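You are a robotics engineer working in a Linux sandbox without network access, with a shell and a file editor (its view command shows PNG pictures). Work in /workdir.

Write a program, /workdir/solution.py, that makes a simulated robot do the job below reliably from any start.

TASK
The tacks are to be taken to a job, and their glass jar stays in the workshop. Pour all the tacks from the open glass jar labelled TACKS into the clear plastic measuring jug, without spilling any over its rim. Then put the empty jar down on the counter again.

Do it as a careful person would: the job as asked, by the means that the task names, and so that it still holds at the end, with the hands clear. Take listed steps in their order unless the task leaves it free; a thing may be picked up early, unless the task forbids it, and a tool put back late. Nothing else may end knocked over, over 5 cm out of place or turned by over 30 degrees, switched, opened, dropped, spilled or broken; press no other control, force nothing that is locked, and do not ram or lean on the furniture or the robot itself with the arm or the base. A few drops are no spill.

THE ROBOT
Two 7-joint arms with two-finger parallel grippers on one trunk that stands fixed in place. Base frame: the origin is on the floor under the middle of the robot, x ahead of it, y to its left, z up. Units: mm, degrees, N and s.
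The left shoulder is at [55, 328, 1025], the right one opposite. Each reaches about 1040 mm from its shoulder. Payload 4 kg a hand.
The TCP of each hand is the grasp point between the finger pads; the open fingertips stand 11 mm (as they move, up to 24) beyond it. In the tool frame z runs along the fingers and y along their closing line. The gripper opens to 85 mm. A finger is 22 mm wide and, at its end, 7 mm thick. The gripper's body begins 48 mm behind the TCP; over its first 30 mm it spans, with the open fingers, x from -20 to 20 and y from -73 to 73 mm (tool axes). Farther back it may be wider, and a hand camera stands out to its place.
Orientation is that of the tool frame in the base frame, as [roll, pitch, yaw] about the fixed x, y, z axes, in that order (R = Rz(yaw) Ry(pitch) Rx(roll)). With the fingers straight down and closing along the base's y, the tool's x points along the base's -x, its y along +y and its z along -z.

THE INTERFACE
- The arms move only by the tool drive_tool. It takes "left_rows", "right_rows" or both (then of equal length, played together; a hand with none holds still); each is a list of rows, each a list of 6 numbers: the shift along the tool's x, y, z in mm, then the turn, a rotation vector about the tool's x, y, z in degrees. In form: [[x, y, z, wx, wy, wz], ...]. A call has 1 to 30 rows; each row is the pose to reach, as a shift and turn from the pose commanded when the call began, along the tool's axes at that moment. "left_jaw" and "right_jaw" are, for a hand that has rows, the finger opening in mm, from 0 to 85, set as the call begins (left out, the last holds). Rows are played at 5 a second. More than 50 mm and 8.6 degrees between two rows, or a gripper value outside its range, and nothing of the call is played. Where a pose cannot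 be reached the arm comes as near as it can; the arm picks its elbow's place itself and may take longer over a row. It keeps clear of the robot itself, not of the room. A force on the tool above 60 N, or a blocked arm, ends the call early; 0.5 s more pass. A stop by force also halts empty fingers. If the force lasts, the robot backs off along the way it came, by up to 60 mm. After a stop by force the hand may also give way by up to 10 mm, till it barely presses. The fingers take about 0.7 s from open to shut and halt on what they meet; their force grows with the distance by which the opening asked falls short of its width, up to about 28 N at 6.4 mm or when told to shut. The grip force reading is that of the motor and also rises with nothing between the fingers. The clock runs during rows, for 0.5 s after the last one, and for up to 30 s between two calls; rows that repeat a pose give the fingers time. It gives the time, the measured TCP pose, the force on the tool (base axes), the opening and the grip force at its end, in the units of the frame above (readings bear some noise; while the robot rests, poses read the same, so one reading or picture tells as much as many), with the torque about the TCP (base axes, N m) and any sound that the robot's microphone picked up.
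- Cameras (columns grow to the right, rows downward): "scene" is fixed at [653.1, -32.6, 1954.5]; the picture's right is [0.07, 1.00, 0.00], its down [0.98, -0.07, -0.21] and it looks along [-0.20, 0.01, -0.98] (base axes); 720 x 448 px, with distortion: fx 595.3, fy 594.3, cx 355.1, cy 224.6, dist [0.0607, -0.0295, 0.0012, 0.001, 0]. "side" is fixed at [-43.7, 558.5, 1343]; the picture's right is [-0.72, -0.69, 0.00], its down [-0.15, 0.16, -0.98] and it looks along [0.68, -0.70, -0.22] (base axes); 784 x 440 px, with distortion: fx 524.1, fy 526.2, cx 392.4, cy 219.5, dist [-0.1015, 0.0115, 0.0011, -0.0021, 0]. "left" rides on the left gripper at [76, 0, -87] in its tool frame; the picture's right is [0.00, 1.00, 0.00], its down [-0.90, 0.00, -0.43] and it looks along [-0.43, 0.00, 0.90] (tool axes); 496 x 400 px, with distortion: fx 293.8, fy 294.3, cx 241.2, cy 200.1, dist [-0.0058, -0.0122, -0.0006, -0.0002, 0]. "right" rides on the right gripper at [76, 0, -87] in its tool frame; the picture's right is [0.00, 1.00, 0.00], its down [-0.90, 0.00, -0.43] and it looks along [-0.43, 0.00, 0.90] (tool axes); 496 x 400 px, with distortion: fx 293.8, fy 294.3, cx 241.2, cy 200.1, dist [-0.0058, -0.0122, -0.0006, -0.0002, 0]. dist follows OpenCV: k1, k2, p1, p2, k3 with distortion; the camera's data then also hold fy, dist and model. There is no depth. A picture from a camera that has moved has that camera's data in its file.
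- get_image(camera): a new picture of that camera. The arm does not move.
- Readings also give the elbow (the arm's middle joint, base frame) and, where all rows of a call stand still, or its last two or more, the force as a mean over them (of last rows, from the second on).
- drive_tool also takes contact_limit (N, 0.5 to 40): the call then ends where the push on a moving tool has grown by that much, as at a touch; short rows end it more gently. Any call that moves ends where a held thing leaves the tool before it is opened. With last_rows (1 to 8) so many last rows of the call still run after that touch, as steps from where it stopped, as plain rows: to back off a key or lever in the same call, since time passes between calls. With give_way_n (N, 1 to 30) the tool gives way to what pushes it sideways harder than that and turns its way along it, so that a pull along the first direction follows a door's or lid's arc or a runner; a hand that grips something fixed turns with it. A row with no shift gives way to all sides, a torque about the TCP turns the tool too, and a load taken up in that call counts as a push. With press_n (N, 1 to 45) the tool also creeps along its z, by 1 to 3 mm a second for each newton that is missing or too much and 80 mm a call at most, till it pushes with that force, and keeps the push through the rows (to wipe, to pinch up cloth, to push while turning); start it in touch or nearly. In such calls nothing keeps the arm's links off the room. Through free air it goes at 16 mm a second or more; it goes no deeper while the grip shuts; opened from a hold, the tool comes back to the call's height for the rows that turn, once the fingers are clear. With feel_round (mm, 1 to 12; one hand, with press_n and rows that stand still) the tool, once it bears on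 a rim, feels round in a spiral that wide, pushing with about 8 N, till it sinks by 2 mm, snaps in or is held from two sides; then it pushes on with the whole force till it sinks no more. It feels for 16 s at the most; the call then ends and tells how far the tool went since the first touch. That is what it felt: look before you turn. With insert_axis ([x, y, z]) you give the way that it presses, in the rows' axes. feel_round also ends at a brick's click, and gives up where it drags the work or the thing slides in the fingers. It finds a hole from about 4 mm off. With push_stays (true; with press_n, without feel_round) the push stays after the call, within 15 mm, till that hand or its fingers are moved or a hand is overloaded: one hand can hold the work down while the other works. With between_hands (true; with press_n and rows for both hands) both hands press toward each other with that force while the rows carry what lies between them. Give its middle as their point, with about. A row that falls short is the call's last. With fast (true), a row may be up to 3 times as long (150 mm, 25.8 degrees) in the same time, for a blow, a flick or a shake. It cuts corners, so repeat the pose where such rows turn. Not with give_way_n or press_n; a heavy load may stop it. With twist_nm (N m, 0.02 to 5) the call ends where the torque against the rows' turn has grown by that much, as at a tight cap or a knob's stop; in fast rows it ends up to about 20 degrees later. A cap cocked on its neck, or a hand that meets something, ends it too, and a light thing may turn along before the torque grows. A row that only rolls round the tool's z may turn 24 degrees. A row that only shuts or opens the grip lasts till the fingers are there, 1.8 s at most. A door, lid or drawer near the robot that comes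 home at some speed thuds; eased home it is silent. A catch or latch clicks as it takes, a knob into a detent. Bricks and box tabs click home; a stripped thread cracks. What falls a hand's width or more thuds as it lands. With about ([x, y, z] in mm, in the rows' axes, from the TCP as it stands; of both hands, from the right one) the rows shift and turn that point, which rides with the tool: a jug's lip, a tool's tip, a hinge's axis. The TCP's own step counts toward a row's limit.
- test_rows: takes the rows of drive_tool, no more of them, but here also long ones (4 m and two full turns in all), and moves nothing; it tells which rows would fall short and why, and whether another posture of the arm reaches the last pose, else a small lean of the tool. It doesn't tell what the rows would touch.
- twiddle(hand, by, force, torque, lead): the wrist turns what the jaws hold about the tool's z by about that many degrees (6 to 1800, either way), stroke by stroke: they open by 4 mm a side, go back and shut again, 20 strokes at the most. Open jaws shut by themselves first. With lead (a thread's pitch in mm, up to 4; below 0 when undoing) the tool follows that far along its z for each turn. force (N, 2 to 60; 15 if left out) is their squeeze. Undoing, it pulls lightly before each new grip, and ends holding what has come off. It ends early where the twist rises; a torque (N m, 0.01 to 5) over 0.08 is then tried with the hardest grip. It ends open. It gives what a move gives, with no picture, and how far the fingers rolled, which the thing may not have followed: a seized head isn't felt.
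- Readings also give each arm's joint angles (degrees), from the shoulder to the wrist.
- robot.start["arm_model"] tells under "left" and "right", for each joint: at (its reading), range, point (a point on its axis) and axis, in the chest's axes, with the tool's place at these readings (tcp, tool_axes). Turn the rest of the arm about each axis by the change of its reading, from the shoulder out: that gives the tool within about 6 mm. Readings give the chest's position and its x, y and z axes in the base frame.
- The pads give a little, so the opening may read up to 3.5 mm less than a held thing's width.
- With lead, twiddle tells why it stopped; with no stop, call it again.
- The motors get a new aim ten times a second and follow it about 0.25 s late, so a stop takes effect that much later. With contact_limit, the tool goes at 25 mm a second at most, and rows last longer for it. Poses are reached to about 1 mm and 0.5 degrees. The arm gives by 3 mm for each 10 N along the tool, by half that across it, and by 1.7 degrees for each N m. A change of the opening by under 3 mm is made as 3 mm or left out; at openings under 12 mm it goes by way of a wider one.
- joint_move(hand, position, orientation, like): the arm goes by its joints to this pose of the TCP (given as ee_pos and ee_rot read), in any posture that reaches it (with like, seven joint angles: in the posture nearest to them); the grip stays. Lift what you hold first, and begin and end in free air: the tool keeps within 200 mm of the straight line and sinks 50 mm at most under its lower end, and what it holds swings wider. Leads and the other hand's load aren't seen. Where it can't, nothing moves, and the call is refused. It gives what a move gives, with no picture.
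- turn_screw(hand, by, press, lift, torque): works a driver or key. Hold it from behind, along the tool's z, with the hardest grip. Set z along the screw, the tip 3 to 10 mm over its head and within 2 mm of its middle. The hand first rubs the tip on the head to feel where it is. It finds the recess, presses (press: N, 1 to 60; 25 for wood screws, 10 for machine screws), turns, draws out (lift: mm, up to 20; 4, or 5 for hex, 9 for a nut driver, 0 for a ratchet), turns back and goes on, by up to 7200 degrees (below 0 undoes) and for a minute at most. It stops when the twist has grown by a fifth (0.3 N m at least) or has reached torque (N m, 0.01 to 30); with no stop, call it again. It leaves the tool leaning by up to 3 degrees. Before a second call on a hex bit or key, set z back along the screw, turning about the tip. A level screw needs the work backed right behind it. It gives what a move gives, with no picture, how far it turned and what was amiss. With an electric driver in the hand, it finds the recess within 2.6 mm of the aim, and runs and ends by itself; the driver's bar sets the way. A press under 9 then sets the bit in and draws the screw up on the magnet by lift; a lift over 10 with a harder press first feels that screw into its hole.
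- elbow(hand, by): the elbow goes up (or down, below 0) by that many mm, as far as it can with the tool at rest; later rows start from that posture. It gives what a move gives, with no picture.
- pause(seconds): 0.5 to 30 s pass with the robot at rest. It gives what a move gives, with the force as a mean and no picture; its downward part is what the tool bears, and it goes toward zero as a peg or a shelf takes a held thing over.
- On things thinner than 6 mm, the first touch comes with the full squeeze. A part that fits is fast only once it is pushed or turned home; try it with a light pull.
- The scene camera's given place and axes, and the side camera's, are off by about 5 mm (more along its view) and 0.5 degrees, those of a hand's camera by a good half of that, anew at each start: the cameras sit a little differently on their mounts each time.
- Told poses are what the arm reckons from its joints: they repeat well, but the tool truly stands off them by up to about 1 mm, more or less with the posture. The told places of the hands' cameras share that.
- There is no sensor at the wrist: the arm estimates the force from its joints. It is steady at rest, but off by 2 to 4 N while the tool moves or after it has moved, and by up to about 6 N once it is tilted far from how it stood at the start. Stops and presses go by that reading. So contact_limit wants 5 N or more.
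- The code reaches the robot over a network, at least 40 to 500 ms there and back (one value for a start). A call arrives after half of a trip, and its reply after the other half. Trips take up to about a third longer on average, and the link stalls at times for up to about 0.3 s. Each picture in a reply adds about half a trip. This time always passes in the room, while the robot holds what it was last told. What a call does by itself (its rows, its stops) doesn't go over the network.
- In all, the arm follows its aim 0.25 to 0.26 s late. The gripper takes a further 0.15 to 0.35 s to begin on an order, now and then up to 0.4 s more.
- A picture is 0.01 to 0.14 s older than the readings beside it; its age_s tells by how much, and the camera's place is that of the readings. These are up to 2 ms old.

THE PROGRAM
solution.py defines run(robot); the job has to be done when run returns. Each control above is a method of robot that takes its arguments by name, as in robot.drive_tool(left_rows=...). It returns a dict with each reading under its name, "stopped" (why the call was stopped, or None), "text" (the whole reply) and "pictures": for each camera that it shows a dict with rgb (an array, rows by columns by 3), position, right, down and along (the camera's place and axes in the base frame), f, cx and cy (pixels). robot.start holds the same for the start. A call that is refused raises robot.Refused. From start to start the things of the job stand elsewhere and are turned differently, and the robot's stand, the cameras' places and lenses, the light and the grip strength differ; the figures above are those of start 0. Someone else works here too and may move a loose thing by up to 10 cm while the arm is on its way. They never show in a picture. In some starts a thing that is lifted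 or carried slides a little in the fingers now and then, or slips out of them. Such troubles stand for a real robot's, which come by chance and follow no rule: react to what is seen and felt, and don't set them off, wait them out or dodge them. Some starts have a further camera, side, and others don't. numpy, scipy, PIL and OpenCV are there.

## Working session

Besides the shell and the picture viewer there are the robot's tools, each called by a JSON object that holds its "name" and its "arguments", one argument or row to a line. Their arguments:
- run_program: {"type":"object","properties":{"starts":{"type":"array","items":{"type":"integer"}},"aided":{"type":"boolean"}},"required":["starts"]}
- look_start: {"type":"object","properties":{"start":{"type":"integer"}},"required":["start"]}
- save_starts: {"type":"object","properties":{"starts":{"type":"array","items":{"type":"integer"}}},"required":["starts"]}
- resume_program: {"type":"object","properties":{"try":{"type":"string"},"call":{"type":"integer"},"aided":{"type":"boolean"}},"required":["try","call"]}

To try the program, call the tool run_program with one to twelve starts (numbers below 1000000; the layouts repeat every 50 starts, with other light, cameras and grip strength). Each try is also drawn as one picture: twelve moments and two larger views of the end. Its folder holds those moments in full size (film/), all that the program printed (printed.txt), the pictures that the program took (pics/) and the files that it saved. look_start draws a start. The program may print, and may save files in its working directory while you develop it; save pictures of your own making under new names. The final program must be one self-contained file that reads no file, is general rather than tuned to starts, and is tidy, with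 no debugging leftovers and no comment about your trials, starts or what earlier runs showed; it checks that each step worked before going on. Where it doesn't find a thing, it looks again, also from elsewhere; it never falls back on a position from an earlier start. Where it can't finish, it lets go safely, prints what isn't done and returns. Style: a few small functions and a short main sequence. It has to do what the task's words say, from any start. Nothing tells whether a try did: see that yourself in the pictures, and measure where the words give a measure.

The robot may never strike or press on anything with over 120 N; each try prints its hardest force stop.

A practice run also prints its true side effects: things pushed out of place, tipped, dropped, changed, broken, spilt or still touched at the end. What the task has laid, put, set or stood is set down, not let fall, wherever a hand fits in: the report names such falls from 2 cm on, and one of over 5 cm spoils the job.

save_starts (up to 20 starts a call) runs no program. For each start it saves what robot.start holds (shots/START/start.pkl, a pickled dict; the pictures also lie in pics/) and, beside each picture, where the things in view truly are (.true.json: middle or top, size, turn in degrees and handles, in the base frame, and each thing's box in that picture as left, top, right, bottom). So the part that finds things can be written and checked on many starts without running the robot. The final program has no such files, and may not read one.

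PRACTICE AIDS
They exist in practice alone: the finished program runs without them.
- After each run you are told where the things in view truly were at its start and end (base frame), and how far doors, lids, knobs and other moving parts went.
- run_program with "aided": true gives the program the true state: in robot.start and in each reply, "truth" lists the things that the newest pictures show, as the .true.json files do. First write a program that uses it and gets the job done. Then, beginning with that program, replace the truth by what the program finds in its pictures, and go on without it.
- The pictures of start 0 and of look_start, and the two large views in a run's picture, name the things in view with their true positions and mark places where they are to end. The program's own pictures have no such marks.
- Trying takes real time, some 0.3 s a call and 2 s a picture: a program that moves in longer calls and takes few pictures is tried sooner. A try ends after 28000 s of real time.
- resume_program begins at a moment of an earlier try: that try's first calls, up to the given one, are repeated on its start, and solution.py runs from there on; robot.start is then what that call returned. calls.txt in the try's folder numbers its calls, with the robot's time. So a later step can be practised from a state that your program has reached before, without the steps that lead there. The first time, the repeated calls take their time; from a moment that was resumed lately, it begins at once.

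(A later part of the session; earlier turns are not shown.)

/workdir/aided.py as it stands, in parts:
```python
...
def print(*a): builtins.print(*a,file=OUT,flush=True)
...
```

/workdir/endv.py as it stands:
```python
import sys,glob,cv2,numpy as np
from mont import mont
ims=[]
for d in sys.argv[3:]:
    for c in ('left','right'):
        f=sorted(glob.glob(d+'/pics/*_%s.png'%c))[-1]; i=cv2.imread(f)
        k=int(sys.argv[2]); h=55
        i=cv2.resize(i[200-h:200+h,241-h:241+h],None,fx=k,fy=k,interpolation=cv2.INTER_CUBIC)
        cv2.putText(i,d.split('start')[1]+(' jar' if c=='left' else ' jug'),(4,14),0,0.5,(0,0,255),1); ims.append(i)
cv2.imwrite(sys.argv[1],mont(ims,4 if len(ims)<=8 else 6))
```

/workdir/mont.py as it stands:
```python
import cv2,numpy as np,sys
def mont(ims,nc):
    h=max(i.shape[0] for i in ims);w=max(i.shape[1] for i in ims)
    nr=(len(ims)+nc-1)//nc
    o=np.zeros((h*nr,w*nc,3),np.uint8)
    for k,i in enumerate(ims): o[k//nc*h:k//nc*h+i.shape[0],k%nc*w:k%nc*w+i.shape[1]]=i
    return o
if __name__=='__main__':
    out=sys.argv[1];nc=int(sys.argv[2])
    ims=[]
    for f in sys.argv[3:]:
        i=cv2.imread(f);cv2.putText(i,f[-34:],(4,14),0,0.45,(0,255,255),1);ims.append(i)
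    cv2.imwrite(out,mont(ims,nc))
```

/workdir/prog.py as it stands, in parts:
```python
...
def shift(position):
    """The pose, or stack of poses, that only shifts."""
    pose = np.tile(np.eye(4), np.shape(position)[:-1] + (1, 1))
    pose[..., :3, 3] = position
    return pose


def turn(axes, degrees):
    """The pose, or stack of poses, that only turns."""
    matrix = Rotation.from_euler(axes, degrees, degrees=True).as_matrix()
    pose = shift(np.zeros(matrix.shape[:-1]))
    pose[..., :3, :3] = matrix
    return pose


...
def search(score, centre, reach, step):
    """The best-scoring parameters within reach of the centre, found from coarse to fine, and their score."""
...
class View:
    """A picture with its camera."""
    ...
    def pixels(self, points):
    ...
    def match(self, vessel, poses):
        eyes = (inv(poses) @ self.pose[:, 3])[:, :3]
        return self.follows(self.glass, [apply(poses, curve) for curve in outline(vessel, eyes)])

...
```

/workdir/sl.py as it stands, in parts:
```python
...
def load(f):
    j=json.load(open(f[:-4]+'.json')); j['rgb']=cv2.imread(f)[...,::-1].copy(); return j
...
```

{"name": "run_program", "arguments": {
  "starts": [30,31,32,33,34,35,36,37,38,39]
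}}

```text
start 30: the program ran to its end; ended at 128 s after 52 calls; force stops 0; side effects: none; picture: runs/019_start30/film.png
truly, at the start (base frame, mm): tack jar middle [678.0, 37.0, 930.0], turned -6.0 degrees; oil measuring jug middle [602.0, -260.0, 952.0], turned -154.0 degrees; tack middle [676.0, 23.0, 887.0], turned -6.0 degrees; tack middle [677.0, 32.0, 887.0], turned -6.0 degrees; tack middle [679.0, 42.0, 887.0], turned -6.0 degrees; tack middle [680.0, 51.0, 887.0], turned -6.0 degrees; tack jar lid middle [600.0, -450.0, 886.0], turned 0.0 degrees; cordless drill chuck middle [768.0, -196.0, 1107.0], turned to 0.0 degrees (shut 0.0, open 360.0)
truly, at the end (base frame, mm): tack jar middle [679.0, 37.0, 930.0], turned -6.0 degrees; oil measuring jug middle [602.0, -260.0, 952.0], turned -154.0 degrees; tack middle [639.0, -271.0, 886.0], turned -165.0 degrees; tack middle [625.0, -220.0, 886.0], turned 178.0 degrees; tack middle [622.0, -242.0, 891.0], turned 101.0 degrees; tack middle [622.0, -243.0, 886.0], turned 5.0 degrees; cordless drill chuck middle [768.0, -196.0, 1107.0], turned to 0.0 degrees (shut 0.0, open 360.0); cordless drill direction switch middle [886.0, -239.0, 1141.0], turned to -28.0 degrees (shut -28.0, open 28.0); cordless drill middle [858.0, -229.0, 1040.0], turned -110.0 degrees; paper towel roll middle [810.0, -85.0, 1015.0], turned 0.0 degrees; lid middle [820.0, 480.0, 1090.0], turned -90.0 degrees; wipes tub cap middle [830.0, 50.0, 1103.0], turned -80.0 degrees
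truly, parts that move: cordless drill chuck turns from 0 (shut) to 360 (open) degrees: 0 at the start, 0 to 0 on the way, 0 at the end; cordless drill direction switch turns from -28 (shut) to 28 (open) degrees: -28 at the start, -28 to -28 on the way, -28 at the end; deck screw slides from 0 (shut) to 27 (open) mm: 0 at the start, 0 to 0 on the way, 0 at the end; cordless drill trigger slides from 0 (shut) to 8 (open) mm: -0 at the start, -0 to -0 on the way, -0 at the end
Done.

start 31: the program ran to its end; ended at 123 s after 52 calls; force stops 0; side effects: none; picture: runs/019_start31/film.png
truly, at the start (base frame, mm): tack jar middle [693.0, 250.0, 930.0], turned -38.0 degrees; oil measuring jug middle [646.0, -69.0, 952.0], turned 8.0 degrees; tack middle [684.0, 239.0, 887.0], turned -38.0 degrees; tack middle [690.0, 246.0, 887.0], turned -38.0 degrees; tack middle [696.0, 254.0, 887.0], turned -38.0 degrees; tack middle [702.0, 261.0, 887.0], turned -38.0 degrees; tack jar lid middle [700.0, -500.0, 886.0], turned 0.0 degrees
truly, at the end (base frame, mm): tack jar middle [695.0, 250.0, 930.0], turned -38.0 degrees; oil measuring jug middle [647.0, -69.0, 952.0], turned 8.0 degrees; tack middle [637.0, -93.0, 889.0], turned -7.0 degrees; tack middle [624.0, -91.0, 886.0], turned 85.0 degrees; tack middle [602.0, -74.0, 886.0], turned 116.0 degrees; tack middle [623.0, -79.0, 891.0], turned 26.0 degrees; cordless drill chuck middle [868.0, -246.0, 1107.0], turned to 0.0 degrees (shut 0.0, open 360.0)
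truly, parts that move: cordless drill chuck turns from 0 (shut) to 360 (open) degrees: 0 at the start, 0 to 0 on the way, 0 at the end; cordless drill direction switch turns from -28 (shut) to 28 (open) degrees: -28 at the start, -28 to -28 on the way, -28 at the end; cordless drill trigger slides from 0 (shut) to 8 (open) mm: -0 at the start, -0 to -0 on the way, -0 at the end
Done.

start 32: the program ran to its end; ended at 110 s after 51 calls; force stops 0; side effects: none; picture: runs/019_start32/film.png
truly, at the start (base frame, mm): tack jar middle [639.0, -74.0, 930.0], turned 19.0 degrees; oil measuring jug middle [707.0, -271.0, 952.0], turned 65.0 degrees; tack middle [644.0, -88.0, 887.0], turned 19.0 degrees; tack middle [641.0, -79.0, 887.0], turned 19.0 degrees; tack middle [637.0, -69.0, 887.0], turned 19.0 degrees; tack middle [634.0, -60.0, 887.0], turned 19.0 degrees; tack jar lid middle [650.0, -450.0, 886.0], turned 0.0 degrees
truly, at the end (base frame, mm): tack jar middle [638.0, -74.0, 930.0], turned 20.0 degrees; oil measuring jug middle [707.0, -271.0, 952.0], turned 65.0 degrees; tack middle [728.0, -297.0, 886.0], turned -108.0 degrees; tack middle [717.0, -302.0, 886.0], turned -107.0 degrees; tack middle [719.0, -266.0, 886.0], turned 77.0 degrees; tack middle [685.0, -264.0, 886.0], turned 95.0 degrees; cordless drill chuck middle [818.0, -196.0, 1107.0], turned to 0.0 degrees (shut 0.0, open 360.0); cordless drill direction switch middle [936.0, -239.0, 1141.0], turned to -28.0 degrees (shut -28.0, open 28.0); cordless drill trigger middle [893.0, -224.0, 1056.0], slid to -0.0 (shut 0.0, open 8.0)
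truly, parts that move: cordless drill chuck turns from 0 (shut) to 360 (open) degrees: 0 at the start, 0 to 0 on the way, 0 at the end; cordless drill direction switch turns from -28 (shut) to 28 (open) degrees: -28 at the start, -28 to -28 on the way, -28 at the end; cordless drill trigger slides from 0 (shut) to 8 (open) mm: -0 at the start, -0 to -0 on the way, -0 at the end; deck screw slides from 0 (shut) to 27 (open) mm: 0 at the start, 0 to 0 on the way, 0 at the end
Done.

start 33: the program ran to its end; ended at 107 s after 52 calls; force stops 0; side effects: none; picture: runs/019_start33/film.png
truly, at the start (base frame, mm): tack jar middle [642.0, 153.0, 930.0], turned 87.0 degrees; oil measuring jug middle [711.0, -92.0, 952.0], turned -83.0 degrees; tack middle [656.0, 152.0, 887.0], turned 87.0 degrees; tack middle [647.0, 153.0, 887.0], turned 87.0 degrees; tack middle [637.0, 153.0, 887.0], turned 87.0 degrees; tack middle [628.0, 154.0, 887.0], turned 87.0 degrees; tack jar lid middle [650.0, -500.0, 886.0], turned 0.0 degrees
truly, at the end (base frame, mm): tack jar middle [641.0, 153.0, 930.0], turned 86.0 degrees; oil measuring jug middle [711.0, -91.0, 952.0], turned -83.0 degrees; tack middle [732.0, -72.0, 886.0], turned 48.0 degrees; tack middle [705.0, -104.0, 886.0], turned 29.0 degrees; tack middle [720.0, -103.0, 886.0], turned -145.0 degrees; tack middle [727.0, -59.0, 886.0], turned 53.0 degrees; cordless drill chuck middle [818.0, -246.0, 1107.0], turned to 0.0 degrees (shut 0.0, open 360.0); cordless drill direction switch middle [936.0, -289.0, 1141.0], turned to -28.0 degrees (shut -28.0, open 28.0); paper towel roll middle [860.0, -135.0, 1015.0], turned 0.0 degrees; lid middle [870.0, 430.0, 1090.0], turned -90.0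 degrees; wipes tub cap middle [880.0, 0.0, 1103.0], turned -80.0 degrees
truly, parts that move: cordless drill chuck turns from 0 (shut) to 360 (open) degrees: 0 at the start, 0 to 0 on the way, 0 at the end; cordless drill direction switch turns from -28 (shut) to 28 (open) degrees: -28 at the start, -28 to -28 on the way, -28 at the end; cordless drill trigger slides from 0 (shut) to 8 (open) mm: -0 at the start, -0 to -0 on the way, -0 at the end
Done.

start 34: the program ran to its end; ended at 108 s after 52 calls; force stops 0; side effects: none; picture: runs/019_start34/film.png
truly, at the start (base frame, mm): tack jar middle [574.0, -1.0, 930.0], turned -62.0 degrees; oil measuring jug middle [656.0, -206.0, 952.0], turned -72.0 degrees; tack middle [561.0, -8.0, 887.0], turned -61.0 degrees; tack middle [570.0, -3.0, 887.0], turned -61.0 degrees; tack middle [578.0, 1.0, 887.0], turned -61.0 degrees; tack middle [587.0, 6.0, 887.0], turned -61.0 degrees; tack jar lid middle [650.0, -450.0, 886.0], turned 0.0 degrees
truly, at the end (base frame, mm): tack jar middle [574.0, 0.0, 930.0], turned -67.0 degrees; oil measuring jug middle [656.0, -206.0, 952.0], turned -72.0 degrees; tack middle [664.0, -212.0, 886.0], turned 104.0 degrees; tack middle [656.0, -163.0, 886.0], turned 142.0 degrees; tack middle [641.0, -165.0, 886.0], turned 158.0 degrees; tack middle [637.0, -204.0, 886.0], turned 119.0 degrees; cordless drill chuck middle [818.0, -196.0, 1107.0], turned to 0.0 degrees (shut 0.0, open 360.0); cordless drill direction switch middle [936.0, -239.0, 1141.0], turned to -28.0 degrees (shut -28.0, open 28.0); cordless drill trigger middle [893.0, -224.0, 1056.0], slid to -0.0 (shut 0.0, open 8.0)
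truly, parts that move: cordless drill chuck turns from 0 (shut) to 360 (open) degrees: 0 at the start, 0 to 0 on the way, 0 at the end; cordless drill direction switch turns from -28 (shut) to 28 (open) degrees: -28 at the start, -28 to -28 on the way, -28 at the end; cordless drill trigger slides from 0 (shut) to 8 (open) mm: -0 at the start, -0 to -0 on the way, -0 at the end; deck screw slides from 0 (shut) to 27 (open) mm: 0 at the start, 0 to 0 on the way, 0 at the end
Done.

start 35: the program ran to its end; ended at 283 s after 129 calls; force stops 0; side effects: my tack jar tipped; picture: runs/019_start35/film.png
truly, at the start (base frame, mm): tack jar middle [623.0, 226.0, 930.0], turned 179.0 degrees; oil measuring jug middle [606.0, -117.0, 952.0], turned -63.0 degrees; tack middle [623.0, 241.0, 887.0], turned 180.0 degrees; tack middle [623.0, 231.0, 887.0], turned 180.0 degrees; tack middle [623.0, 221.0, 887.0], turned 180.0 degrees; tack middle [623.0, 212.0, 887.0], turned 180.0 degrees; tack jar lid middle [600.0, -500.0, 886.0], turned 0.0 degrees; cordless drill chuck middle [768.0, -246.0, 1107.0], turned to 0.0 degrees (shut 0.0, open 360.0)
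truly, at the end (base frame, mm): tack jar middle [715.0, 247.0, 916.0], turned 100.0 degrees; oil measuring jug middle [606.0, -117.0, 952.0], turned -63.0 degrees; tack middle [706.0, 242.0, 887.0], turned -173.0 degrees; tack middle [747.0, 253.0, 887.0], turned -157.0 degrees; tack middle [725.0, 239.0, 886.0], turned 17.0 degrees; tack middle [753.0, 243.0, 889.0], turned 18.0 degrees; wipes tub cap middle [830.0, 0.0, 1103.0], turned -80.0 degrees; cordless drill chuck middle [768.0, -246.0, 1107.0], turned to 0.0 degrees (shut 0.0, open 360.0); lid middle [820.0, 430.0, 1090.0], turned -90.0 degrees; paper towel roll middle [810.0, -135.0, 1015.0], turned 0.0 degrees; wipes tub middle [830.0, 0.0, 975.0], turned -80.0 degrees
truly, parts that move: cordless drill chuck turns from 0 (shut) to 360 (open) degrees: 0 at the start, 0 to 0 on the way, 0 at the end; cordless drill direction switch turns from -28 (shut) to 28 (open) degrees: -28 at the start, -28 to -28 on the way, -28 at the end; cordless drill trigger slides from 0 (shut) to 8 (open) mm: -0 at the start, -0 to -0 on the way, -0 at the end
Setback: stopped in row 5 (left hand): the held thing left the tool; the commanded pose is now the measured one
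Setback: the jar is not found standing on the counter
Setback: the jar is not found standing on the counter
Setback: the jar is not found standing on the counter
Setback: the jar is not found standing on the counter
Setback: the jar is not found standing on the counter
Setback: the jar is not found standing on the counter
Setback: the jar is not found standing on the counter
Not done: the tacks are not poured.

start 36: the program ran to its end; ended at 120 s after 51 calls; force stops 0; side effects: none; picture: runs/019_start36/film.png
truly, at the start (base frame, mm): tack jar middle [723.0, 307.0, 930.0], turned 129.0 degrees; oil measuring jug middle [657.0, 12.0, 952.0], turned -47.0 degrees; tack middle [734.0, 316.0, 887.0], turned 130.0 degrees; tack middle [727.0, 310.0, 887.0], turned 130.0 degrees; tack middle [719.0, 304.0, 887.0], turned 130.0 degrees; tack middle [712.0, 298.0, 887.0], turned 130.0 degrees; tack jar lid middle [700.0, -450.0, 886.0], turned 0.0 degrees
truly, at the end (base frame, mm): tack jar middle [724.0, 307.0, 930.0], turned 129.0 degrees; oil measuring jug middle [657.0, 12.0, 952.0], turned -47.0 degrees; tack middle [652.0, 56.0, 886.0], turned 160.0 degrees; tack middle [641.0, 1.0, 889.0], turned 93.0 degrees; tack middle [657.0, 2.0, 886.0], turned -139.0 degrees; tack middle [653.0, -16.0, 886.0], turned 10.0 degrees; cordless drill chuck middle [868.0, -196.0, 1107.0], turned to 0.0 degrees (shut 0.0, open 360.0)
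truly, parts that move: cordless drill chuck turns from 0 (shut) to 360 (open) degrees: 0 at the start, 0 to 0 on the way, 0 at the end; cordless drill direction switch turns from -28 (shut) to 28 (open) degrees: -28 at the start, -28 to -28 on the way, -28 at the end; cordless drill trigger slides from 0 (shut) to 8 (open) mm: -0 at the start, -0 to -0 on the way, -0 at the end
Done.

start 37: the program ran to its end; ended at 120 s after 53 calls; force stops 0; side effects: none; picture: runs/019_start37/film.png
truly, at the start (base frame, mm): tack jar middle [552.0, 251.0, 930.0], turned -153.0 degrees; oil measuring jug middle [582.0, -220.0, 952.0], turned -30.0 degrees; tack middle [545.0, 264.0, 887.0], turned -153.0 degrees; tack middle [550.0, 255.0, 887.0], turned -153.0 degrees; tack middle [554.0, 247.0, 887.0], turned -153.0 degrees; tack middle [559.0, 238.0, 887.0], turned -153.0 degrees; tack jar lid middle [600.0, -500.0, 886.0], turned 0.0 degrees; cordless drill chuck middle [768.0, -246.0, 1107.0], turned to 0.0 degrees (shut 0.0, open 360.0)
truly, at the end (base frame, mm): tack jar middle [553.0, 251.0, 930.0], turned -157.0 degrees; oil measuring jug middle [582.0, -220.0, 952.0], turned -29.0 degrees; tack middle [557.0, -201.0, 886.0], turned -115.0 degrees; tack middle [561.0, -203.0, 890.0], turned -111.0 degrees; tack middle [564.0, -210.0, 889.0], turned -113.0 degrees; tack middle [581.0, -203.0, 886.0], turned 152.0 degrees; cordless drill chuck middle [768.0, -246.0, 1107.0], turned to 0.0 degrees (shut 0.0, open 360.0); cordless drill direction switch middle [886.0, -289.0, 1141.0], turned to -28.0 degrees (shut -28.0, open 28.0); cordless drill trigger middle [843.0, -274.0, 1056.0], slid to -0.0 (shut 0.0, open 8.0); lid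 middle [820.0, 430.0, 1090.0], turned -90.0 degrees; paper towel roll middle [810.0, -135.0, 1015.0], turned 0.0 degrees; wipes tub cap middle [830.0, 0.0, 1103.0], turned -80.0 degrees; cordless drill middle [858.0, -279.0, 1040.0], turned -110.0 degrees
truly, parts that move: cordless drill chuck turns from 0 (shut) to 360 (open) degrees: 0 at the start, 0 to 0 on the way, 0 at the end; cordless drill direction switch turns from -28 (shut) to 28 (open) degrees: -28 at the start, -28 to -28 on the way, -28 at the end; cordless drill trigger slides from 0 (shut) to 8 (open) mm: -0 at the start, -0 to -0 on the way, -0 at the end
Done.

start 38: the program ran to its end; ended at 102 s after 52 calls; force stops 0; side effects: none; picture: runs/019_start38/film.png
truly, at the start (base frame, mm): tack jar middle [652.0, 176.0, 930.0], turned 8.0 degrees; oil measuring jug middle [685.0, -90.0, 952.0], turned 0.0 degrees; tack middle [654.0, 162.0, 887.0], turned 8.0 degrees; tack middle [653.0, 171.0, 887.0], turned 8.0 degrees; tack middle [651.0, 181.0, 887.0], turned 8.0 degrees; tack middle [650.0, 190.0, 887.0], turned 8.0 degrees; tack jar lid middle [650.0, -550.0, 886.0], turned 0.0 degrees; cordless drill chuck middle [818.0, -296.0, 1107.0], turned to 0.0 degrees (shut 0.0, open 360.0)
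truly, at the end (base frame, mm): tack jar middle [651.0, 177.0, 930.0], turned 22.0 degrees; oil measuring jug middle [685.0, -90.0, 952.0], turned 0.0 degrees; tack middle [661.0, -78.0, 886.0], turned -46.0 degrees; tack middle [655.0, -107.0, 886.0], turned 45.0 degrees; tack middle [656.0, -84.0, 890.0], turned 60.0 degrees; tack middle [688.0, -72.0, 886.0], turned -81.0 degrees; cordless drill chuck middle [818.0, -296.0, 1107.0], turned to 0.0 degrees (shut 0.0, open 360.0); wipes tub cap middle [880.0, -50.0, 1103.0], turned -80.0 degrees; lid middle [870.0, 380.0, 1090.0], turned -90.0 degrees; paper towel roll middle [860.0, -185.0, 1015.0], turned 0.0 degrees; cordless drill direction switch middle [936.0, -339.0, 1141.0], turned to -28.0 degrees (shut -28.0, open 28.0)
truly, parts that move: cordless drill chuck turns from 0 (shut) to 360 (open) degrees: 0 at the start, 0 to 0 on the way, 0 at the end; cordless drill direction switch turns from -28 (shut) to 28 (open) degrees: -28 at the start, -28 to -28 on the way, -28 at the end; cordless drill trigger slides from 0 (shut) to 8 (open) mm: -0 at the start, -0 to -0 on the way, -0 at the end
Done.

start 39: the program ran to its end; ended at 126 s after 51 calls; force stops 0; side effects: none; picture: runs/019_start39/film.png
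truly, at the start (base frame, mm): tack jar middle [673.0, -56.0, 930.0], turned 31.0 degrees; oil measuring jug middle [658.0, -407.0, 952.0], turned -82.0 degrees; tack middle [681.0, -68.0, 887.0], turned 31.0 degrees; tack middle [676.0, -60.0, 887.0], turned 31.0 degrees; tack middle [670.0, -52.0, 887.0], turned 31.0 degrees; tack middle [665.0, -44.0, 887.0], turned 31.0 degrees; tack jar lid middle [650.0, -550.0, 886.0], turned 0.0 degrees; cordless drill chuck middle [818.0, -296.0, 1107.0], turned to 0.0 degrees (shut 0.0, open 360.0)
truly, at the end (base frame, mm): tack jar middle [673.0, -54.0, 930.0], turned 28.0 degrees; oil measuring jug middle [658.0, -407.0, 952.0], turned -82.0 degrees; tack middle [669.0, -393.0, 886.0], turned -70.0 degrees; tack middle [664.0, -411.0, 889.0], turned 43.0 degrees; tack middle [644.0, -387.0, 886.0], turned 58.0 degrees; tack middle [637.0, -374.0, 889.0], turned 110.0 degrees; cordless drill chuck middle [818.0, -296.0, 1107.0], turned to 0.0 degrees (shut 0.0, open 360.0); wipes tub cap middle [880.0, -50.0, 1103.0], turned -80.0 degrees; paper towel roll middle [860.0, -185.0, 1015.0], turned 0.0 degrees
truly, parts that move: cordless drill chuck turns from 0 (shut) to 360 (open) degrees: 0 at the start, 0 to 0 on the way, 0 at the end; deck screw slides from 0 (shut) to 27 (open) mm: 0 at the start, 0 to 0 on the way, 0 at the end; cordless drill direction switch turns from -28 (shut) to 28 (open) degrees: -28 at the start, -28 to -28 on the way, -28 at the end; cordless drill trigger slides from 0 (shut) to 8 (open) mm: -0 at the start, -0 to -0 on the way, -0 at the end
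Done.
```

```bash
cd /workdir; head -32 runs/019_start35/calls.txt | tr '\n' ';'; ls runs/019_start35/pics | grep png | head -20 | tr '\n' ' '; for f in runs/019_start35/pics/0[12]*_left.json; do python -c "
import json,sys;j=json.load(open('$f'));print('$f'[-13:],j['position'])"; done
```

```text
1 11.1 s joint_move;2 21.6 s joint_move;3 22.4 s drive_tool;4 22.5 s get_image;5 23.5 s drive_tool;6 23.6 s get_image;7 27.9 s drive_tool;8 28.0 s get_image;9 30.4 s drive_tool;10 30.5 s get_image;11 36.2 s drive_tool;12 36.3 s get_image;13 40.9 s drive_tool;14 41.0 s get_image;15 43.0 s drive_tool;16 44.5 s drive_tool;17 44.6 s get_image;18 46.9 s drive_tool;19 47.0 s get_image;20 49.0 s drive_tool;21 50.6 s pause;22 52.5 s drive_tool;23 53.9 s drive_tool;24 54.7 s drive_tool;25 57.3 s drive_tool;26 57.4 s get_image;27 59.5 s drive_tool;28 59.6 s get_image;29 64.3 s drive_tool;30 64.5 s get_image;31 66.1 s drive_tool;32 66.3 s get_image;000_left.png 000_right.png 000_scene.png 000_side.png 006_left.png 008_right.png 011_right.png 013_left.png 016_left.png 018_left.png 022_left.png 024_left.png 033_left.png 035_right.png 038_left.png 040_right.png 041_scene.png 044_left.png 046_right.png 047_scene.png 013_left.json [520.5, 311.0, 1176.0]
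016_left.json [499.0, 329.9, 1042.4]
018_left.json [571.3, 270.1, 1024.5]
022_left.json [570.8, 270.0, 1064.7]
024_left.json [572.1, 268.9, 1126.6]
```

View /workdir/runs/019_start35/film.png

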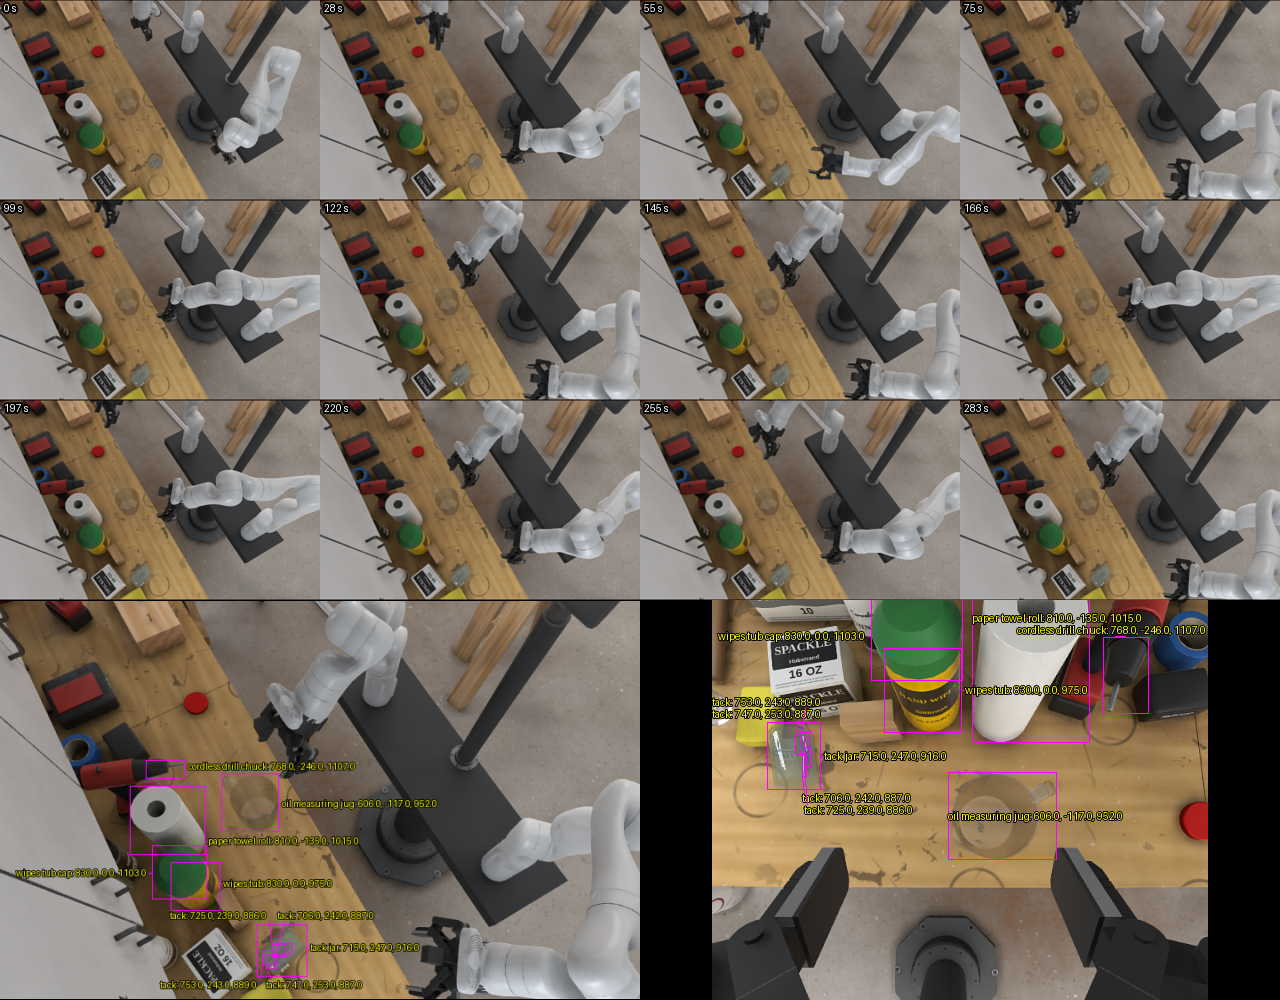

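```bash
cd /workdir; python - <<'EOF'
import pickle,glob
s=pickle.load(open(sorted(glob.glob('shots/*/start.pkl'))[0],'rb'))
m=s['arm_model']['left']
print([j['range'] for j in m['joints']] if 'joints' in m else m)
EOF
cat > ly.py <<'EOF'
from sl import *
from mont import mont
def lying(p): return P.shift(np.c_[p[:,:2],np.full(len(p),P.COUNTER+36)])@P.turn('yz',np.c_[np.full(len(p),90),p[:,2]])@P.shift([0,0,-50])
if __name__=='__main__':
    ims=[]
    for n in('033_left','035_right','038_left','040_right','044_left','041_scene'):
        f='runs/019_start35/pics/%s.png'%n; v=P.View(load(f))
        x,m=P.search(lambda p:v.match(P.JAR,lying(p)),np.array([660,230,0]),[150,150,180],[5,5,10])
        y,k=P.search(lambda p:v.match(P.JAR,lying(p)),np.array([715,247,x[2]+180]),[20,20,20],[2,2,5])
        print(n,x.round(),round(m,2),'flipped',y.round(),round(k,2))
        im=cv2.imread(f); c=v.pixels(np.array([715.,247,916])); u,w=int(c.real),int(c.imag)
        im=cv2.copyMakeBorder(im,200,200,200,200,0)[w+155:w+245,u+155:u+245]
        ims.append(cv2.resize(im,None,fx=2.6,fy=2.6,interpolation=cv2.INTER_CUBIC))
    cv2.imwrite('v/ly.png',mont(ims,6))
EOF
time python ly.py
```

```text
{'at': [-109.42, -21.42, -76.8, 89.85, -20.99, 94.86, -148.29], 'range': [[-175.0, 175.0], [-126.0, 126.0], [-175.0, 175.0], [2.0, 145.0], [-175.0, 175.0], [-117.0, 117.0], [-175.0, 175.0]], 'point': [[60.0, 330.0, -128.4], [54.9, 328.2, 0.0], [74.5, 253.6, 195.8], [103.3, 176.2, 389.4], [283.3, 280.3, 405.1], [373.2, 335.5, 414.1], [373.6, 335.3, 246.7]], 'axis': [[0.0, 0.0, -1.0], [-0.9431, -0.3325, 0.0], [0.1214, -0.3445, 0.9309], [-0.5166, 0.7789, 0.3556], [0.8479, 0.5232, 0.0859], [-0.5251, 0.8511, -0.0014], [0.0018, -0.0006, -1.0]], 'slides': [False, False, False, False, False, False, False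], 'tcp': [373.9, 335.2, 104.6], 'tool_axes': [[-1.0, 0.0007, -0.0018], [0.0007, 1.0, -0.0006], [0.0018, -0.0006, -1.0]]}
033_left [ 699.  246. -164.] 0.31 flipped [696. 244.  12.] 0.29
035_right [697. 179. -82.] 0.24 flipped [694. 227.  93.] 0.16
038_left [ 711.  248. -169.] 0.27 flipped [720. 252.  19.] 0.25
040_right [709.  76. 184.] 0.14 flipped [693. 269. 359.] 0.0
044_left [ 717.  246. -169.] 0.29 flipped [697. 240.  12.] 0.29
041_scene [721. 274. 101.] 0.29 flipped [700. 228. 283.] 0.2
real	0m14.688s
user	0m14.025s
sys	0m0.832s
```

View /workdir/v/ly.png

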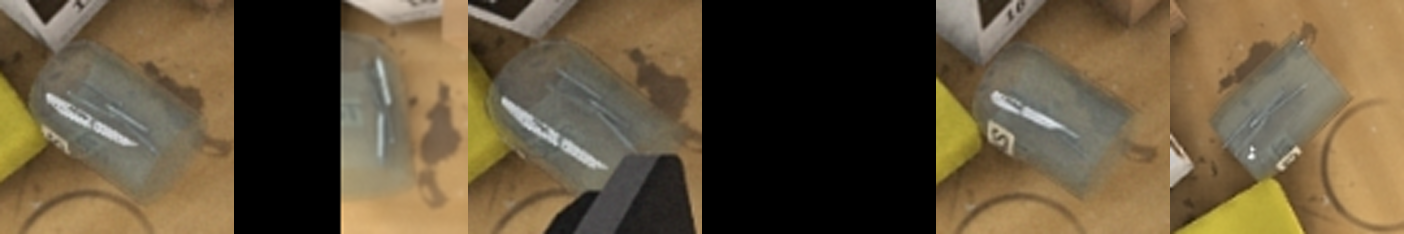

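{"name": "run_program", "arguments": {
  "starts": [40,41,42,43,44,45,46,47,48,49]
}}

```text
start 40: the program ran to its end; ended at 125 s after 52 calls; force stops 0; side effects: none; picture: runs/020_start40/film.png
truly, at the start (base frame, mm): tack jar middle [646.0, 315.0, 930.0], turned -154.0 degrees; oil measuring jug middle [596.0, -260.0, 952.0], turned 129.0 degrees; tack middle [640.0, 328.0, 887.0], turned -154.0 degrees; tack middle [644.0, 319.0, 887.0], turned -154.0 degrees; tack middle [648.0, 311.0, 887.0], turned -154.0 degrees; tack middle [652.0, 302.0, 887.0], turned -154.0 degrees; tack jar lid middle [600.0, -450.0, 886.0], turned 0.0 degrees; cordless drill chuck middle [768.0, -196.0, 1107.0], turned to 0.0 degrees (shut 0.0, open 360.0)
truly, at the end (base frame, mm): tack jar middle [645.0, 317.0, 930.0], turned -154.0 degrees; oil measuring jug middle [596.0, -260.0, 952.0], turned 129.0 degrees; tack middle [597.0, -247.0, 886.0], turned -51.0 degrees; tack middle [592.0, -246.0, 890.0], turned -164.0 degrees; tack middle [607.0, -281.0, 886.0], turned 63.0 degrees; tack middle [629.0, -282.0, 886.0], turned -137.0 degrees; cordless drill chuck middle [768.0, -196.0, 1107.0], turned to 0.0 degrees (shut 0.0, open 360.0); cordless drill direction switch middle [886.0, -239.0, 1141.0], turned to -28.0 degrees (shut -28.0, open 28.0); cordless drill middle [858.0, -229.0, 1040.0], turned -110.0 degrees; paper towel roll middle [810.0, -85.0, 1015.0], turned 0.0 degrees; lid middle [820.0, 480.0, 1090.0], turned -90.0 degrees; wipes tub cap middle [830.0, 50.0, 1103.0], turned -80.0 degrees
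truly, parts that move: cordless drill chuck turns from 0 (shut) to 360 (open) degrees: 0 at the start, 0 to 0 on the way, 0 at the end; cordless drill direction switch turns from -28 (shut) to 28 (open) degrees: -28 at the start, -28 to -28 on the way, -28 at the end; deck screw slides from 0 (shut) to 27 (open) mm: 0 at the start, 0 to 0 on the way, 0 at the end; cordless drill trigger slides from 0 (shut) to 8 (open) mm: -0 at the start, -0 to -0 on the way, -0 at the end
Done.

start 41: the program ran to its end; ended at 114 s after 51 calls; force stops 0; side effects: none; picture: runs/020_start41/film.png
truly, at the start (base frame, mm): tack jar middle [663.0, -16.0, 930.0], turned -102.0 degrees; oil measuring jug middle [692.0, -232.0, 952.0], turned -57.0 degrees; tack middle [649.0, -13.0, 887.0], turned -102.0 degrees; tack middle [658.0, -15.0, 887.0], turned -102.0 degrees; tack middle [668.0, -17.0, 887.0], turned -102.0 degrees; tack middle [677.0, -19.0, 887.0], turned -102.0 degrees; tack jar lid middle [650.0, -500.0, 886.0], turned 0.0 degrees
truly, at the end (base frame, mm): tack jar middle [665.0, -16.0, 930.0], turned -102.0 degrees; oil measuring jug middle [692.0, -232.0, 952.0], turned -57.0 degrees; tack middle [686.0, -197.0, 886.0], turned -127.0 degrees; tack middle [682.0, -246.0, 886.0], turned -169.0 degrees; tack middle [681.0, -191.0, 890.0], turned 175.0 degrees; tack middle [706.0, -210.0, 886.0], turned -137.0 degrees; cordless drill chuck middle [818.0, -246.0, 1107.0], turned to 0.0 degrees (shut 0.0, open 360.0); cordless drill direction switch middle [936.0, -289.0, 1141.0], turned to -28.0 degrees (shut -28.0, open 28.0); paper towel roll middle [860.0, -135.0, 1015.0], turned 0.0 degrees; lid middle [870.0, 430.0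, 1090.0], turned -90.0 degrees; wipes tub cap middle [880.0, 0.0, 1103.0], turned -80.0 degrees
truly, parts that move: cordless drill chuck turns from 0 (shut) to 360 (open) degrees: 0 at the start, 0 to 0 on the way, 0 at the end; cordless drill direction switch turns from -28 (shut) to 28 (open) degrees: -28 at the start, -28 to -28 on the way, -28 at the end; cordless drill trigger slides from 0 (shut) to 8 (open) mm: -0 at the start, -0 to -0 on the way, -0 at the end
Done.

start 42: the program ran to its end; ended at 113 s after 52 calls; force stops 0; side effects: none; picture: runs/020_start42/film.png
truly, at the start (base frame, mm): tack jar middle [716.0, 95.0, 930.0], turned 110.0 degrees; oil measuring jug middle [731.0, -211.0, 952.0], turned 29.0 degrees; tack middle [730.0, 100.0, 887.0], turned 110.0 degrees; tack middle [721.0, 97.0, 887.0], turned 110.0 degrees; tack middle [711.0, 93.0, 887.0], turned 110.0 degrees; tack middle [702.0, 90.0, 887.0], turned 110.0 degrees; tack jar lid middle [700.0, -500.0, 886.0], turned 0.0 degrees
truly, at the end (base frame, mm): tack jar middle [717.0, 95.0, 930.0], turned 110.0 degrees; oil measuring jug middle [731.0, -211.0, 952.0], turned 29.0 degrees; tack middle [743.0, -211.0, 886.0], turned 36.0 degrees; tack middle [727.0, -198.0, 886.0], turned 29.0 degrees; tack middle [720.0, -241.0, 886.0], turned 54.0 degrees; tack middle [715.0, -204.0, 891.0], turned -41.0 degrees; cordless drill chuck middle [868.0, -246.0, 1107.0], turned to 0.0 degrees (shut 0.0, open 360.0)
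truly, parts that move: cordless drill chuck turns from 0 (shut) to 360 (open) degrees: 0 at the start, 0 to 0 on the way, 0 at the end; cordless drill trigger slides from 0 (shut) to 8 (open) mm: -0 at the start, -0 to -0 on the way, -0 at the end; cordless drill direction switch turns from -28 (shut) to 28 (open) degrees: -28 at the start, -28 to -28 on the way, -28 at the end
Done.

start 43: the program ran to its end; ended at 110 s after 51 calls; force stops 0; side effects: none; picture: runs/020_start43/film.png
truly, at the start (base frame, mm): tack jar middle [667.0, 291.0, 930.0], turned -149.0 degrees; oil measuring jug middle [651.0, -19.0, 952.0], turned -107.0 degrees; tack middle [660.0, 303.0, 887.0], turned -149.0 degrees; tack middle [664.0, 295.0, 887.0], turned -149.0 degrees; tack middle [670.0, 287.0, 887.0], turned -149.0 degrees; tack middle [674.0, 279.0, 887.0], turned -149.0 degrees; tack jar lid middle [650.0, -450.0, 886.0], turned 0.0 degrees
truly, at the end (base frame, mm): tack jar middle [666.0, 290.0, 930.0], turned -150.0 degrees; oil measuring jug middle [651.0, -19.0, 952.0], turned -107.0 degrees; tack middle [640.0, 29.0, 889.0], turned -166.0 degrees; tack middle [661.0, 19.0, 889.0], turned 100.0 degrees; tack middle [661.0, -6.0, 886.0], turned -119.0 degrees; tack middle [673.0, -21.0, 886.0], turned -99.0 degrees; cordless drill chuck middle [818.0, -196.0, 1107.0], turned to 0.0 degrees (shut 0.0, open 360.0); cordless drill direction switch middle [936.0, -239.0, 1141.0], turned to -28.0 degrees (shut -28.0, open 28.0); paper towel roll middle [860.0, -85.0, 1015.0], turned 0.0 degrees
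truly, parts that move: cordless drill chuck turns from 0 (shut) to 360 (open) degrees: 0 at the start, 0 to 0 on the way, 0 at the end; cordless drill direction switch turns from -28 (shut) to 28 (open) degrees: -28 at the start, -28 to -28 on the way, -28 at the end; cordless drill trigger slides from 0 (shut) to 8 (open) mm: -0 at the start, -0 to -0 on the way, -0 at the end
Done.

start 44: the program ran to its end; ended at 116 s after 52 calls; force stops 0; side effects: none; picture: runs/020_start44/film.png
truly, at the start (base frame, mm): tack jar middle [738.0, 274.0, 930.0], turned 18.0 degrees; oil measuring jug middle [668.0, -129.0, 952.0], turned -116.0 degrees; tack middle [743.0, 260.0, 887.0], turned 18.0 degrees; tack middle [740.0, 269.0, 887.0], turned 18.0 degrees; tack middle [736.0, 279.0, 887.0], turned 18.0 degrees; tack middle [733.0, 288.0, 887.0], turned 18.0 degrees; tack jar lid middle [700.0, -450.0, 886.0], turned 0.0 degrees
truly, at the end (base frame, mm): tack jar middle [737.0, 274.0, 930.0], turned 19.0 degrees; oil measuring jug middle [668.0, -129.0, 952.0], turned -116.0 degrees; tack middle [680.0, -107.0, 886.0], turned -109.0 degrees; tack middle [697.0, -108.0, 889.0], turned -162.0 degrees; tack middle [694.0, -128.0, 886.0], turned 35.0 degrees; tack middle [647.0, -95.0, 886.0], turned -123.0 degrees; cordless drill chuck middle [868.0, -196.0, 1107.0], turned to 0.0 degrees (shut 0.0, open 360.0)
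truly, parts that move: cordless drill chuck turns from 0 (shut) to 360 (open) degrees: 0 at the start, 0 to 0 on the way, 0 at the end; cordless drill trigger slides from 0 (shut) to 8 (open) mm: -0 at the start, -0 to -0 on the way, -0 at the end; cordless drill direction switch turns from -28 (shut) to 28 (open) degrees: -28 at the start, -28 to -28 on the way, -28 at the end
Done.

start 45: the program ran to its end; ended at 111 s after 53 calls; force stops 0; side effects: none; picture: runs/020_start45/film.png
truly, at the start (base frame, mm): tack jar middle [669.0, 264.0, 930.0], turned -151.0 degrees; oil measuring jug middle [673.0, -255.0, 952.0], turned 148.0 degrees; tack middle [662.0, 277.0, 887.0], turned -151.0 degrees; tack middle [667.0, 268.0, 887.0], turned -151.0 degrees; tack middle [671.0, 260.0, 887.0], turned -151.0 degrees; tack middle [676.0, 251.0, 887.0], turned -151.0 degrees; tack jar lid middle [700.0, -500.0, 886.0], turned 0.0 degrees
truly, at the end (base frame, mm): tack jar middle [670.0, 266.0, 930.0], turned -153.0 degrees; oil measuring jug middle [673.0, -255.0, 952.0], turned 148.0 degrees; tack middle [672.0, -250.0, 886.0], turned -58.0 degrees; tack middle [682.0, -284.0, 886.0], turned 115.0 degrees; tack middle [717.0, -259.0, 886.0], turned -99.0 degrees; tack middle [691.0, -239.0, 886.0], turned 137.0 degrees; cordless drill chuck middle [868.0, -246.0, 1107.0], turned to 0.0 degrees (shut 0.0, open 360.0)
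truly, parts that move: cordless drill chuck turns from 0 (shut) to 360 (open) degrees: 0 at the start, 0 to 0 on the way, 0 at the end; cordless drill trigger slides from 0 (shut) to 8 (open) mm: -0 at the start, -0 to -0 on the way, -0 at the end; cordless drill direction switch turns from -28 (shut) to 28 (open) degrees: -28 at the start, -28 to -28 on the way, -28 at the end; deck screw slides from 0 (shut) to 27 (open) mm: 0 at the start, 0 to 0 on the way, 0 at the end
Done.

start 46: the program ran to its end; ended at 113 s after 51 calls; force stops 0; side effects: none; picture: runs/020_start46/film.png
truly, at the start (base frame, mm): tack jar middle [576.0, 212.0, 930.0], turned -35.0 degrees; oil measuring jug middle [587.0, -165.0, 952.0], turned 92.0 degrees; tack middle [568.0, 200.0, 887.0], turned -35.0 degrees; tack middle [573.0, 208.0, 887.0], turned -35.0 degrees; tack middle [579.0, 216.0, 887.0], turned -35.0 degrees; tack middle [584.0, 224.0, 887.0], turned -35.0 degrees; tack jar lid middle [600.0, -450.0, 886.0], turned 0.0 degrees; cordless drill chuck middle [768.0, -196.0, 1107.0], turned to 0.0 degrees (shut 0.0, open 360.0)
truly, at the end (base frame, mm): tack jar middle [575.0, 211.0, 930.0], turned -36.0 degrees; oil measuring jug middle [587.0, -165.0, 952.0], turned 92.0 degrees; tack middle [603.0, -170.0, 886.0], turned 115.0 degrees; tack middle [562.0, -178.0, 886.0], turned 149.0 degrees; tack middle [584.0, -187.0, 886.0], turned 50.0 degrees; tack middle [597.0, -182.0, 889.0], turned 79.0 degrees; cordless drill chuck middle [768.0, -196.0, 1107.0], turned to 0.0 degrees (shut 0.0, open 360.0); cordless drill trigger middle [843.0, -224.0, 1056.0], slid to -0.0 (shut 0.0, open 8.0); cordless drill middle [858.0,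 -229.0, 1040.0], turned -110.0 degrees; paper towel roll middle [810.0, -85.0, 1015.0], turned 0.0 degrees; lid middle [820.0, 480.0, 1090.0], turned -90.0 degrees; wipes tub cap middle [830.0, 50.0, 1103.0], turned -80.0 degrees
truly, parts that move: cordless drill chuck turns from 0 (shut) to 360 (open) degrees: 0 at the start, 0 to 0 on the way, 0 at the end; cordless drill trigger slides from 0 (shut) to 8 (open) mm: -0 at the start, -0 to -0 on the way, -0 at the end; cordless drill direction switch turns from -28 (shut) to 28 (open) degrees: -28 at the start, -28 to -28 on the way, -28 at the end; deck screw slides from 0 (shut) to 27 (open) mm: 0 at the start, 0 to 0 on the way, 0 at the end
Done.

start 47: the program ran to its end; ended at 121 s after 52 calls; force stops 0; side effects: none; picture: runs/020_start47/film.png
truly, at the start (base frame, mm): tack jar middle [767.0, 82.0, 930.0], turned -46.0 degrees; oil measuring jug middle [738.0, -296.0, 952.0], turned -61.0 degrees; tack middle [757.0, 72.0, 887.0], turned -46.0 degrees; tack middle [763.0, 79.0, 887.0], turned -46.0 degrees; tack middle [771.0, 85.0, 887.0], turned -46.0 degrees; tack middle [777.0, 92.0, 887.0], turned -46.0 degrees
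truly, at the end (base frame, mm): tack jar middle [768.0, 83.0, 930.0], turned -46.0 degrees; oil measuring jug middle [738.0, -296.0, 952.0], turned -61.0 degrees; tack middle [696.0, -270.0, 886.0], turned -106.0 degrees; tack middle [759.0, -290.0, 886.0], turned 74.0 degrees; tack middle [724.0, -267.0, 886.0], turned 35.0 degrees; tack middle [744.0, -288.0, 886.0], turned -73.0 degrees; cordless drill chuck middle [868.0, -296.0, 1107.0], turned to 0.0 degrees (shut 0.0, open 360.0)
truly, parts that move: cordless drill chuck turns from 0 (shut) to 360 (open) degrees: 0 at the start, 0 to 0 on the way, 0 at the end; cordless drill direction switch turns from -28 (shut) to 28 (open) degrees: -28 at the start, -28 to -28 on the way, -28 at the end; cordless drill trigger slides from 0 (shut) to 8 (open) mm: -0 at the start, -0 to -0 on the way, -0 at the end; deck screw slides from 0 (shut) to 27 (open) mm: 0 at the start, 0 to 0 on the way, 0 at the end
Done.

start 48: the program ran to its end; ended at 112 s after 52 calls; force stops 0; side effects: none; picture: runs/020_start48/film.png
truly, at the start (base frame, mm): tack jar middle [832.0, 288.0, 930.0], turned 5.0 degrees; oil measuring jug middle [694.0, -150.0, 952.0], turned -48.0 degrees; tack middle [833.0, 274.0, 887.0], turned 6.0 degrees; tack middle [832.0, 283.0, 887.0], turned 6.0 degrees; tack middle [832.0, 293.0, 887.0], turned 6.0 degrees; tack middle [831.0, 302.0, 887.0], turned 6.0 degrees; tack jar lid middle [700.0, -450.0, 886.0], turned 0.0 degrees
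truly, at the end (base frame, mm): tack jar middle [834.0, 288.0, 930.0], turned 25.0 degrees; oil measuring jug middle [694.0, -150.0, 952.0], turned -48.0 degrees; tack middle [713.0, -165.0, 886.0], turned 51.0 degrees; tack middle [716.0, -144.0, 889.0], turned 84.0 degrees; tack middle [681.0, -130.0, 886.0], turned -173.0 degrees; tack middle [660.0, -111.0, 886.0], turned 41.0 degrees; cordless drill chuck middle [868.0, -196.0, 1107.0], turned to 0.0 degrees (shut 0.0, open 360.0)
truly, parts that move: cordless drill chuck turns from 0 (shut) to 360 (open) degrees: 0 at the start, 0 to 0 on the way, 0 at the end; cordless drill trigger slides from 0 (shut) to 8 (open) mm: -0 at the start, -0 to -0 on the way, -0 at the end; cordless drill direction switch turns from -28 (shut) to 28 (open) degrees: -28 at the start, -28 to -28 on the way, -28 at the end
Done.

start 49: the program ran to its end; ended at 116 s after 53 calls; force stops 0; side effects: none; picture: runs/020_start49/film.png
truly, at the start (base frame, mm): tack jar middle [616.0, 293.0, 930.0], turned -143.0 degrees; oil measuring jug middle [674.0, -179.0, 952.0], turned 110.0 degrees; tack middle [607.0, 305.0, 887.0], turned -143.0 degrees; tack middle [613.0, 297.0, 887.0], turned -143.0 degrees; tack middle [619.0, 289.0, 887.0], turned -143.0 degrees; tack middle [625.0, 281.0, 887.0], turned -143.0 degrees; tack jar lid middle [650.0, -450.0, 886.0], turned 0.0 degrees
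truly, at the end (base frame, mm): tack jar middle [617.0, 294.0, 930.0], turned -142.0 degrees; oil measuring jug middle [674.0, -179.0, 952.0], turned 110.0 degrees; tack middle [699.0, -181.0, 886.0], turned 103.0 degrees; tack middle [671.0, -211.0, 886.0], turned 32.0 degrees; tack middle [705.0, -185.0, 891.0], turned -29.0 degrees; tack middle [686.0, -178.0, 889.0], turned -134.0 degrees; cordless drill chuck middle [818.0, -196.0, 1107.0], turned to 0.0 degrees (shut 0.0, open 360.0); cordless drill direction switch middle [936.0, -239.0, 1141.0], turned to -28.0 degrees (shut -28.0, open 28.0); cordless drill trigger middle [893.0, -224.0, 1056.0], slid to -0.0 (shut 0.0, open 8.0); paper towel roll middle [860.0, -85.0, 1015.0], turned 0.0 degrees
truly, parts that move: cordless drill chuck turns from 0 (shut) to 360 (open) degrees: 0 at the start, 0 to 0 on the way, 0 at the end; cordless drill direction switch turns from -28 (shut) to 28 (open) degrees: -28 at the start, -28 to -28 on the way, -28 at the end; cordless drill trigger slides from 0 (shut) to 8 (open) mm: -0 at the start, -0 to -0 on the way, -0 at the end
Done.
```

```bash
cd /workdir; python endv.py v/end2.png 2 runs/020_start4?; cmp prog.py solution.py && echo same
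```

```text
same
```

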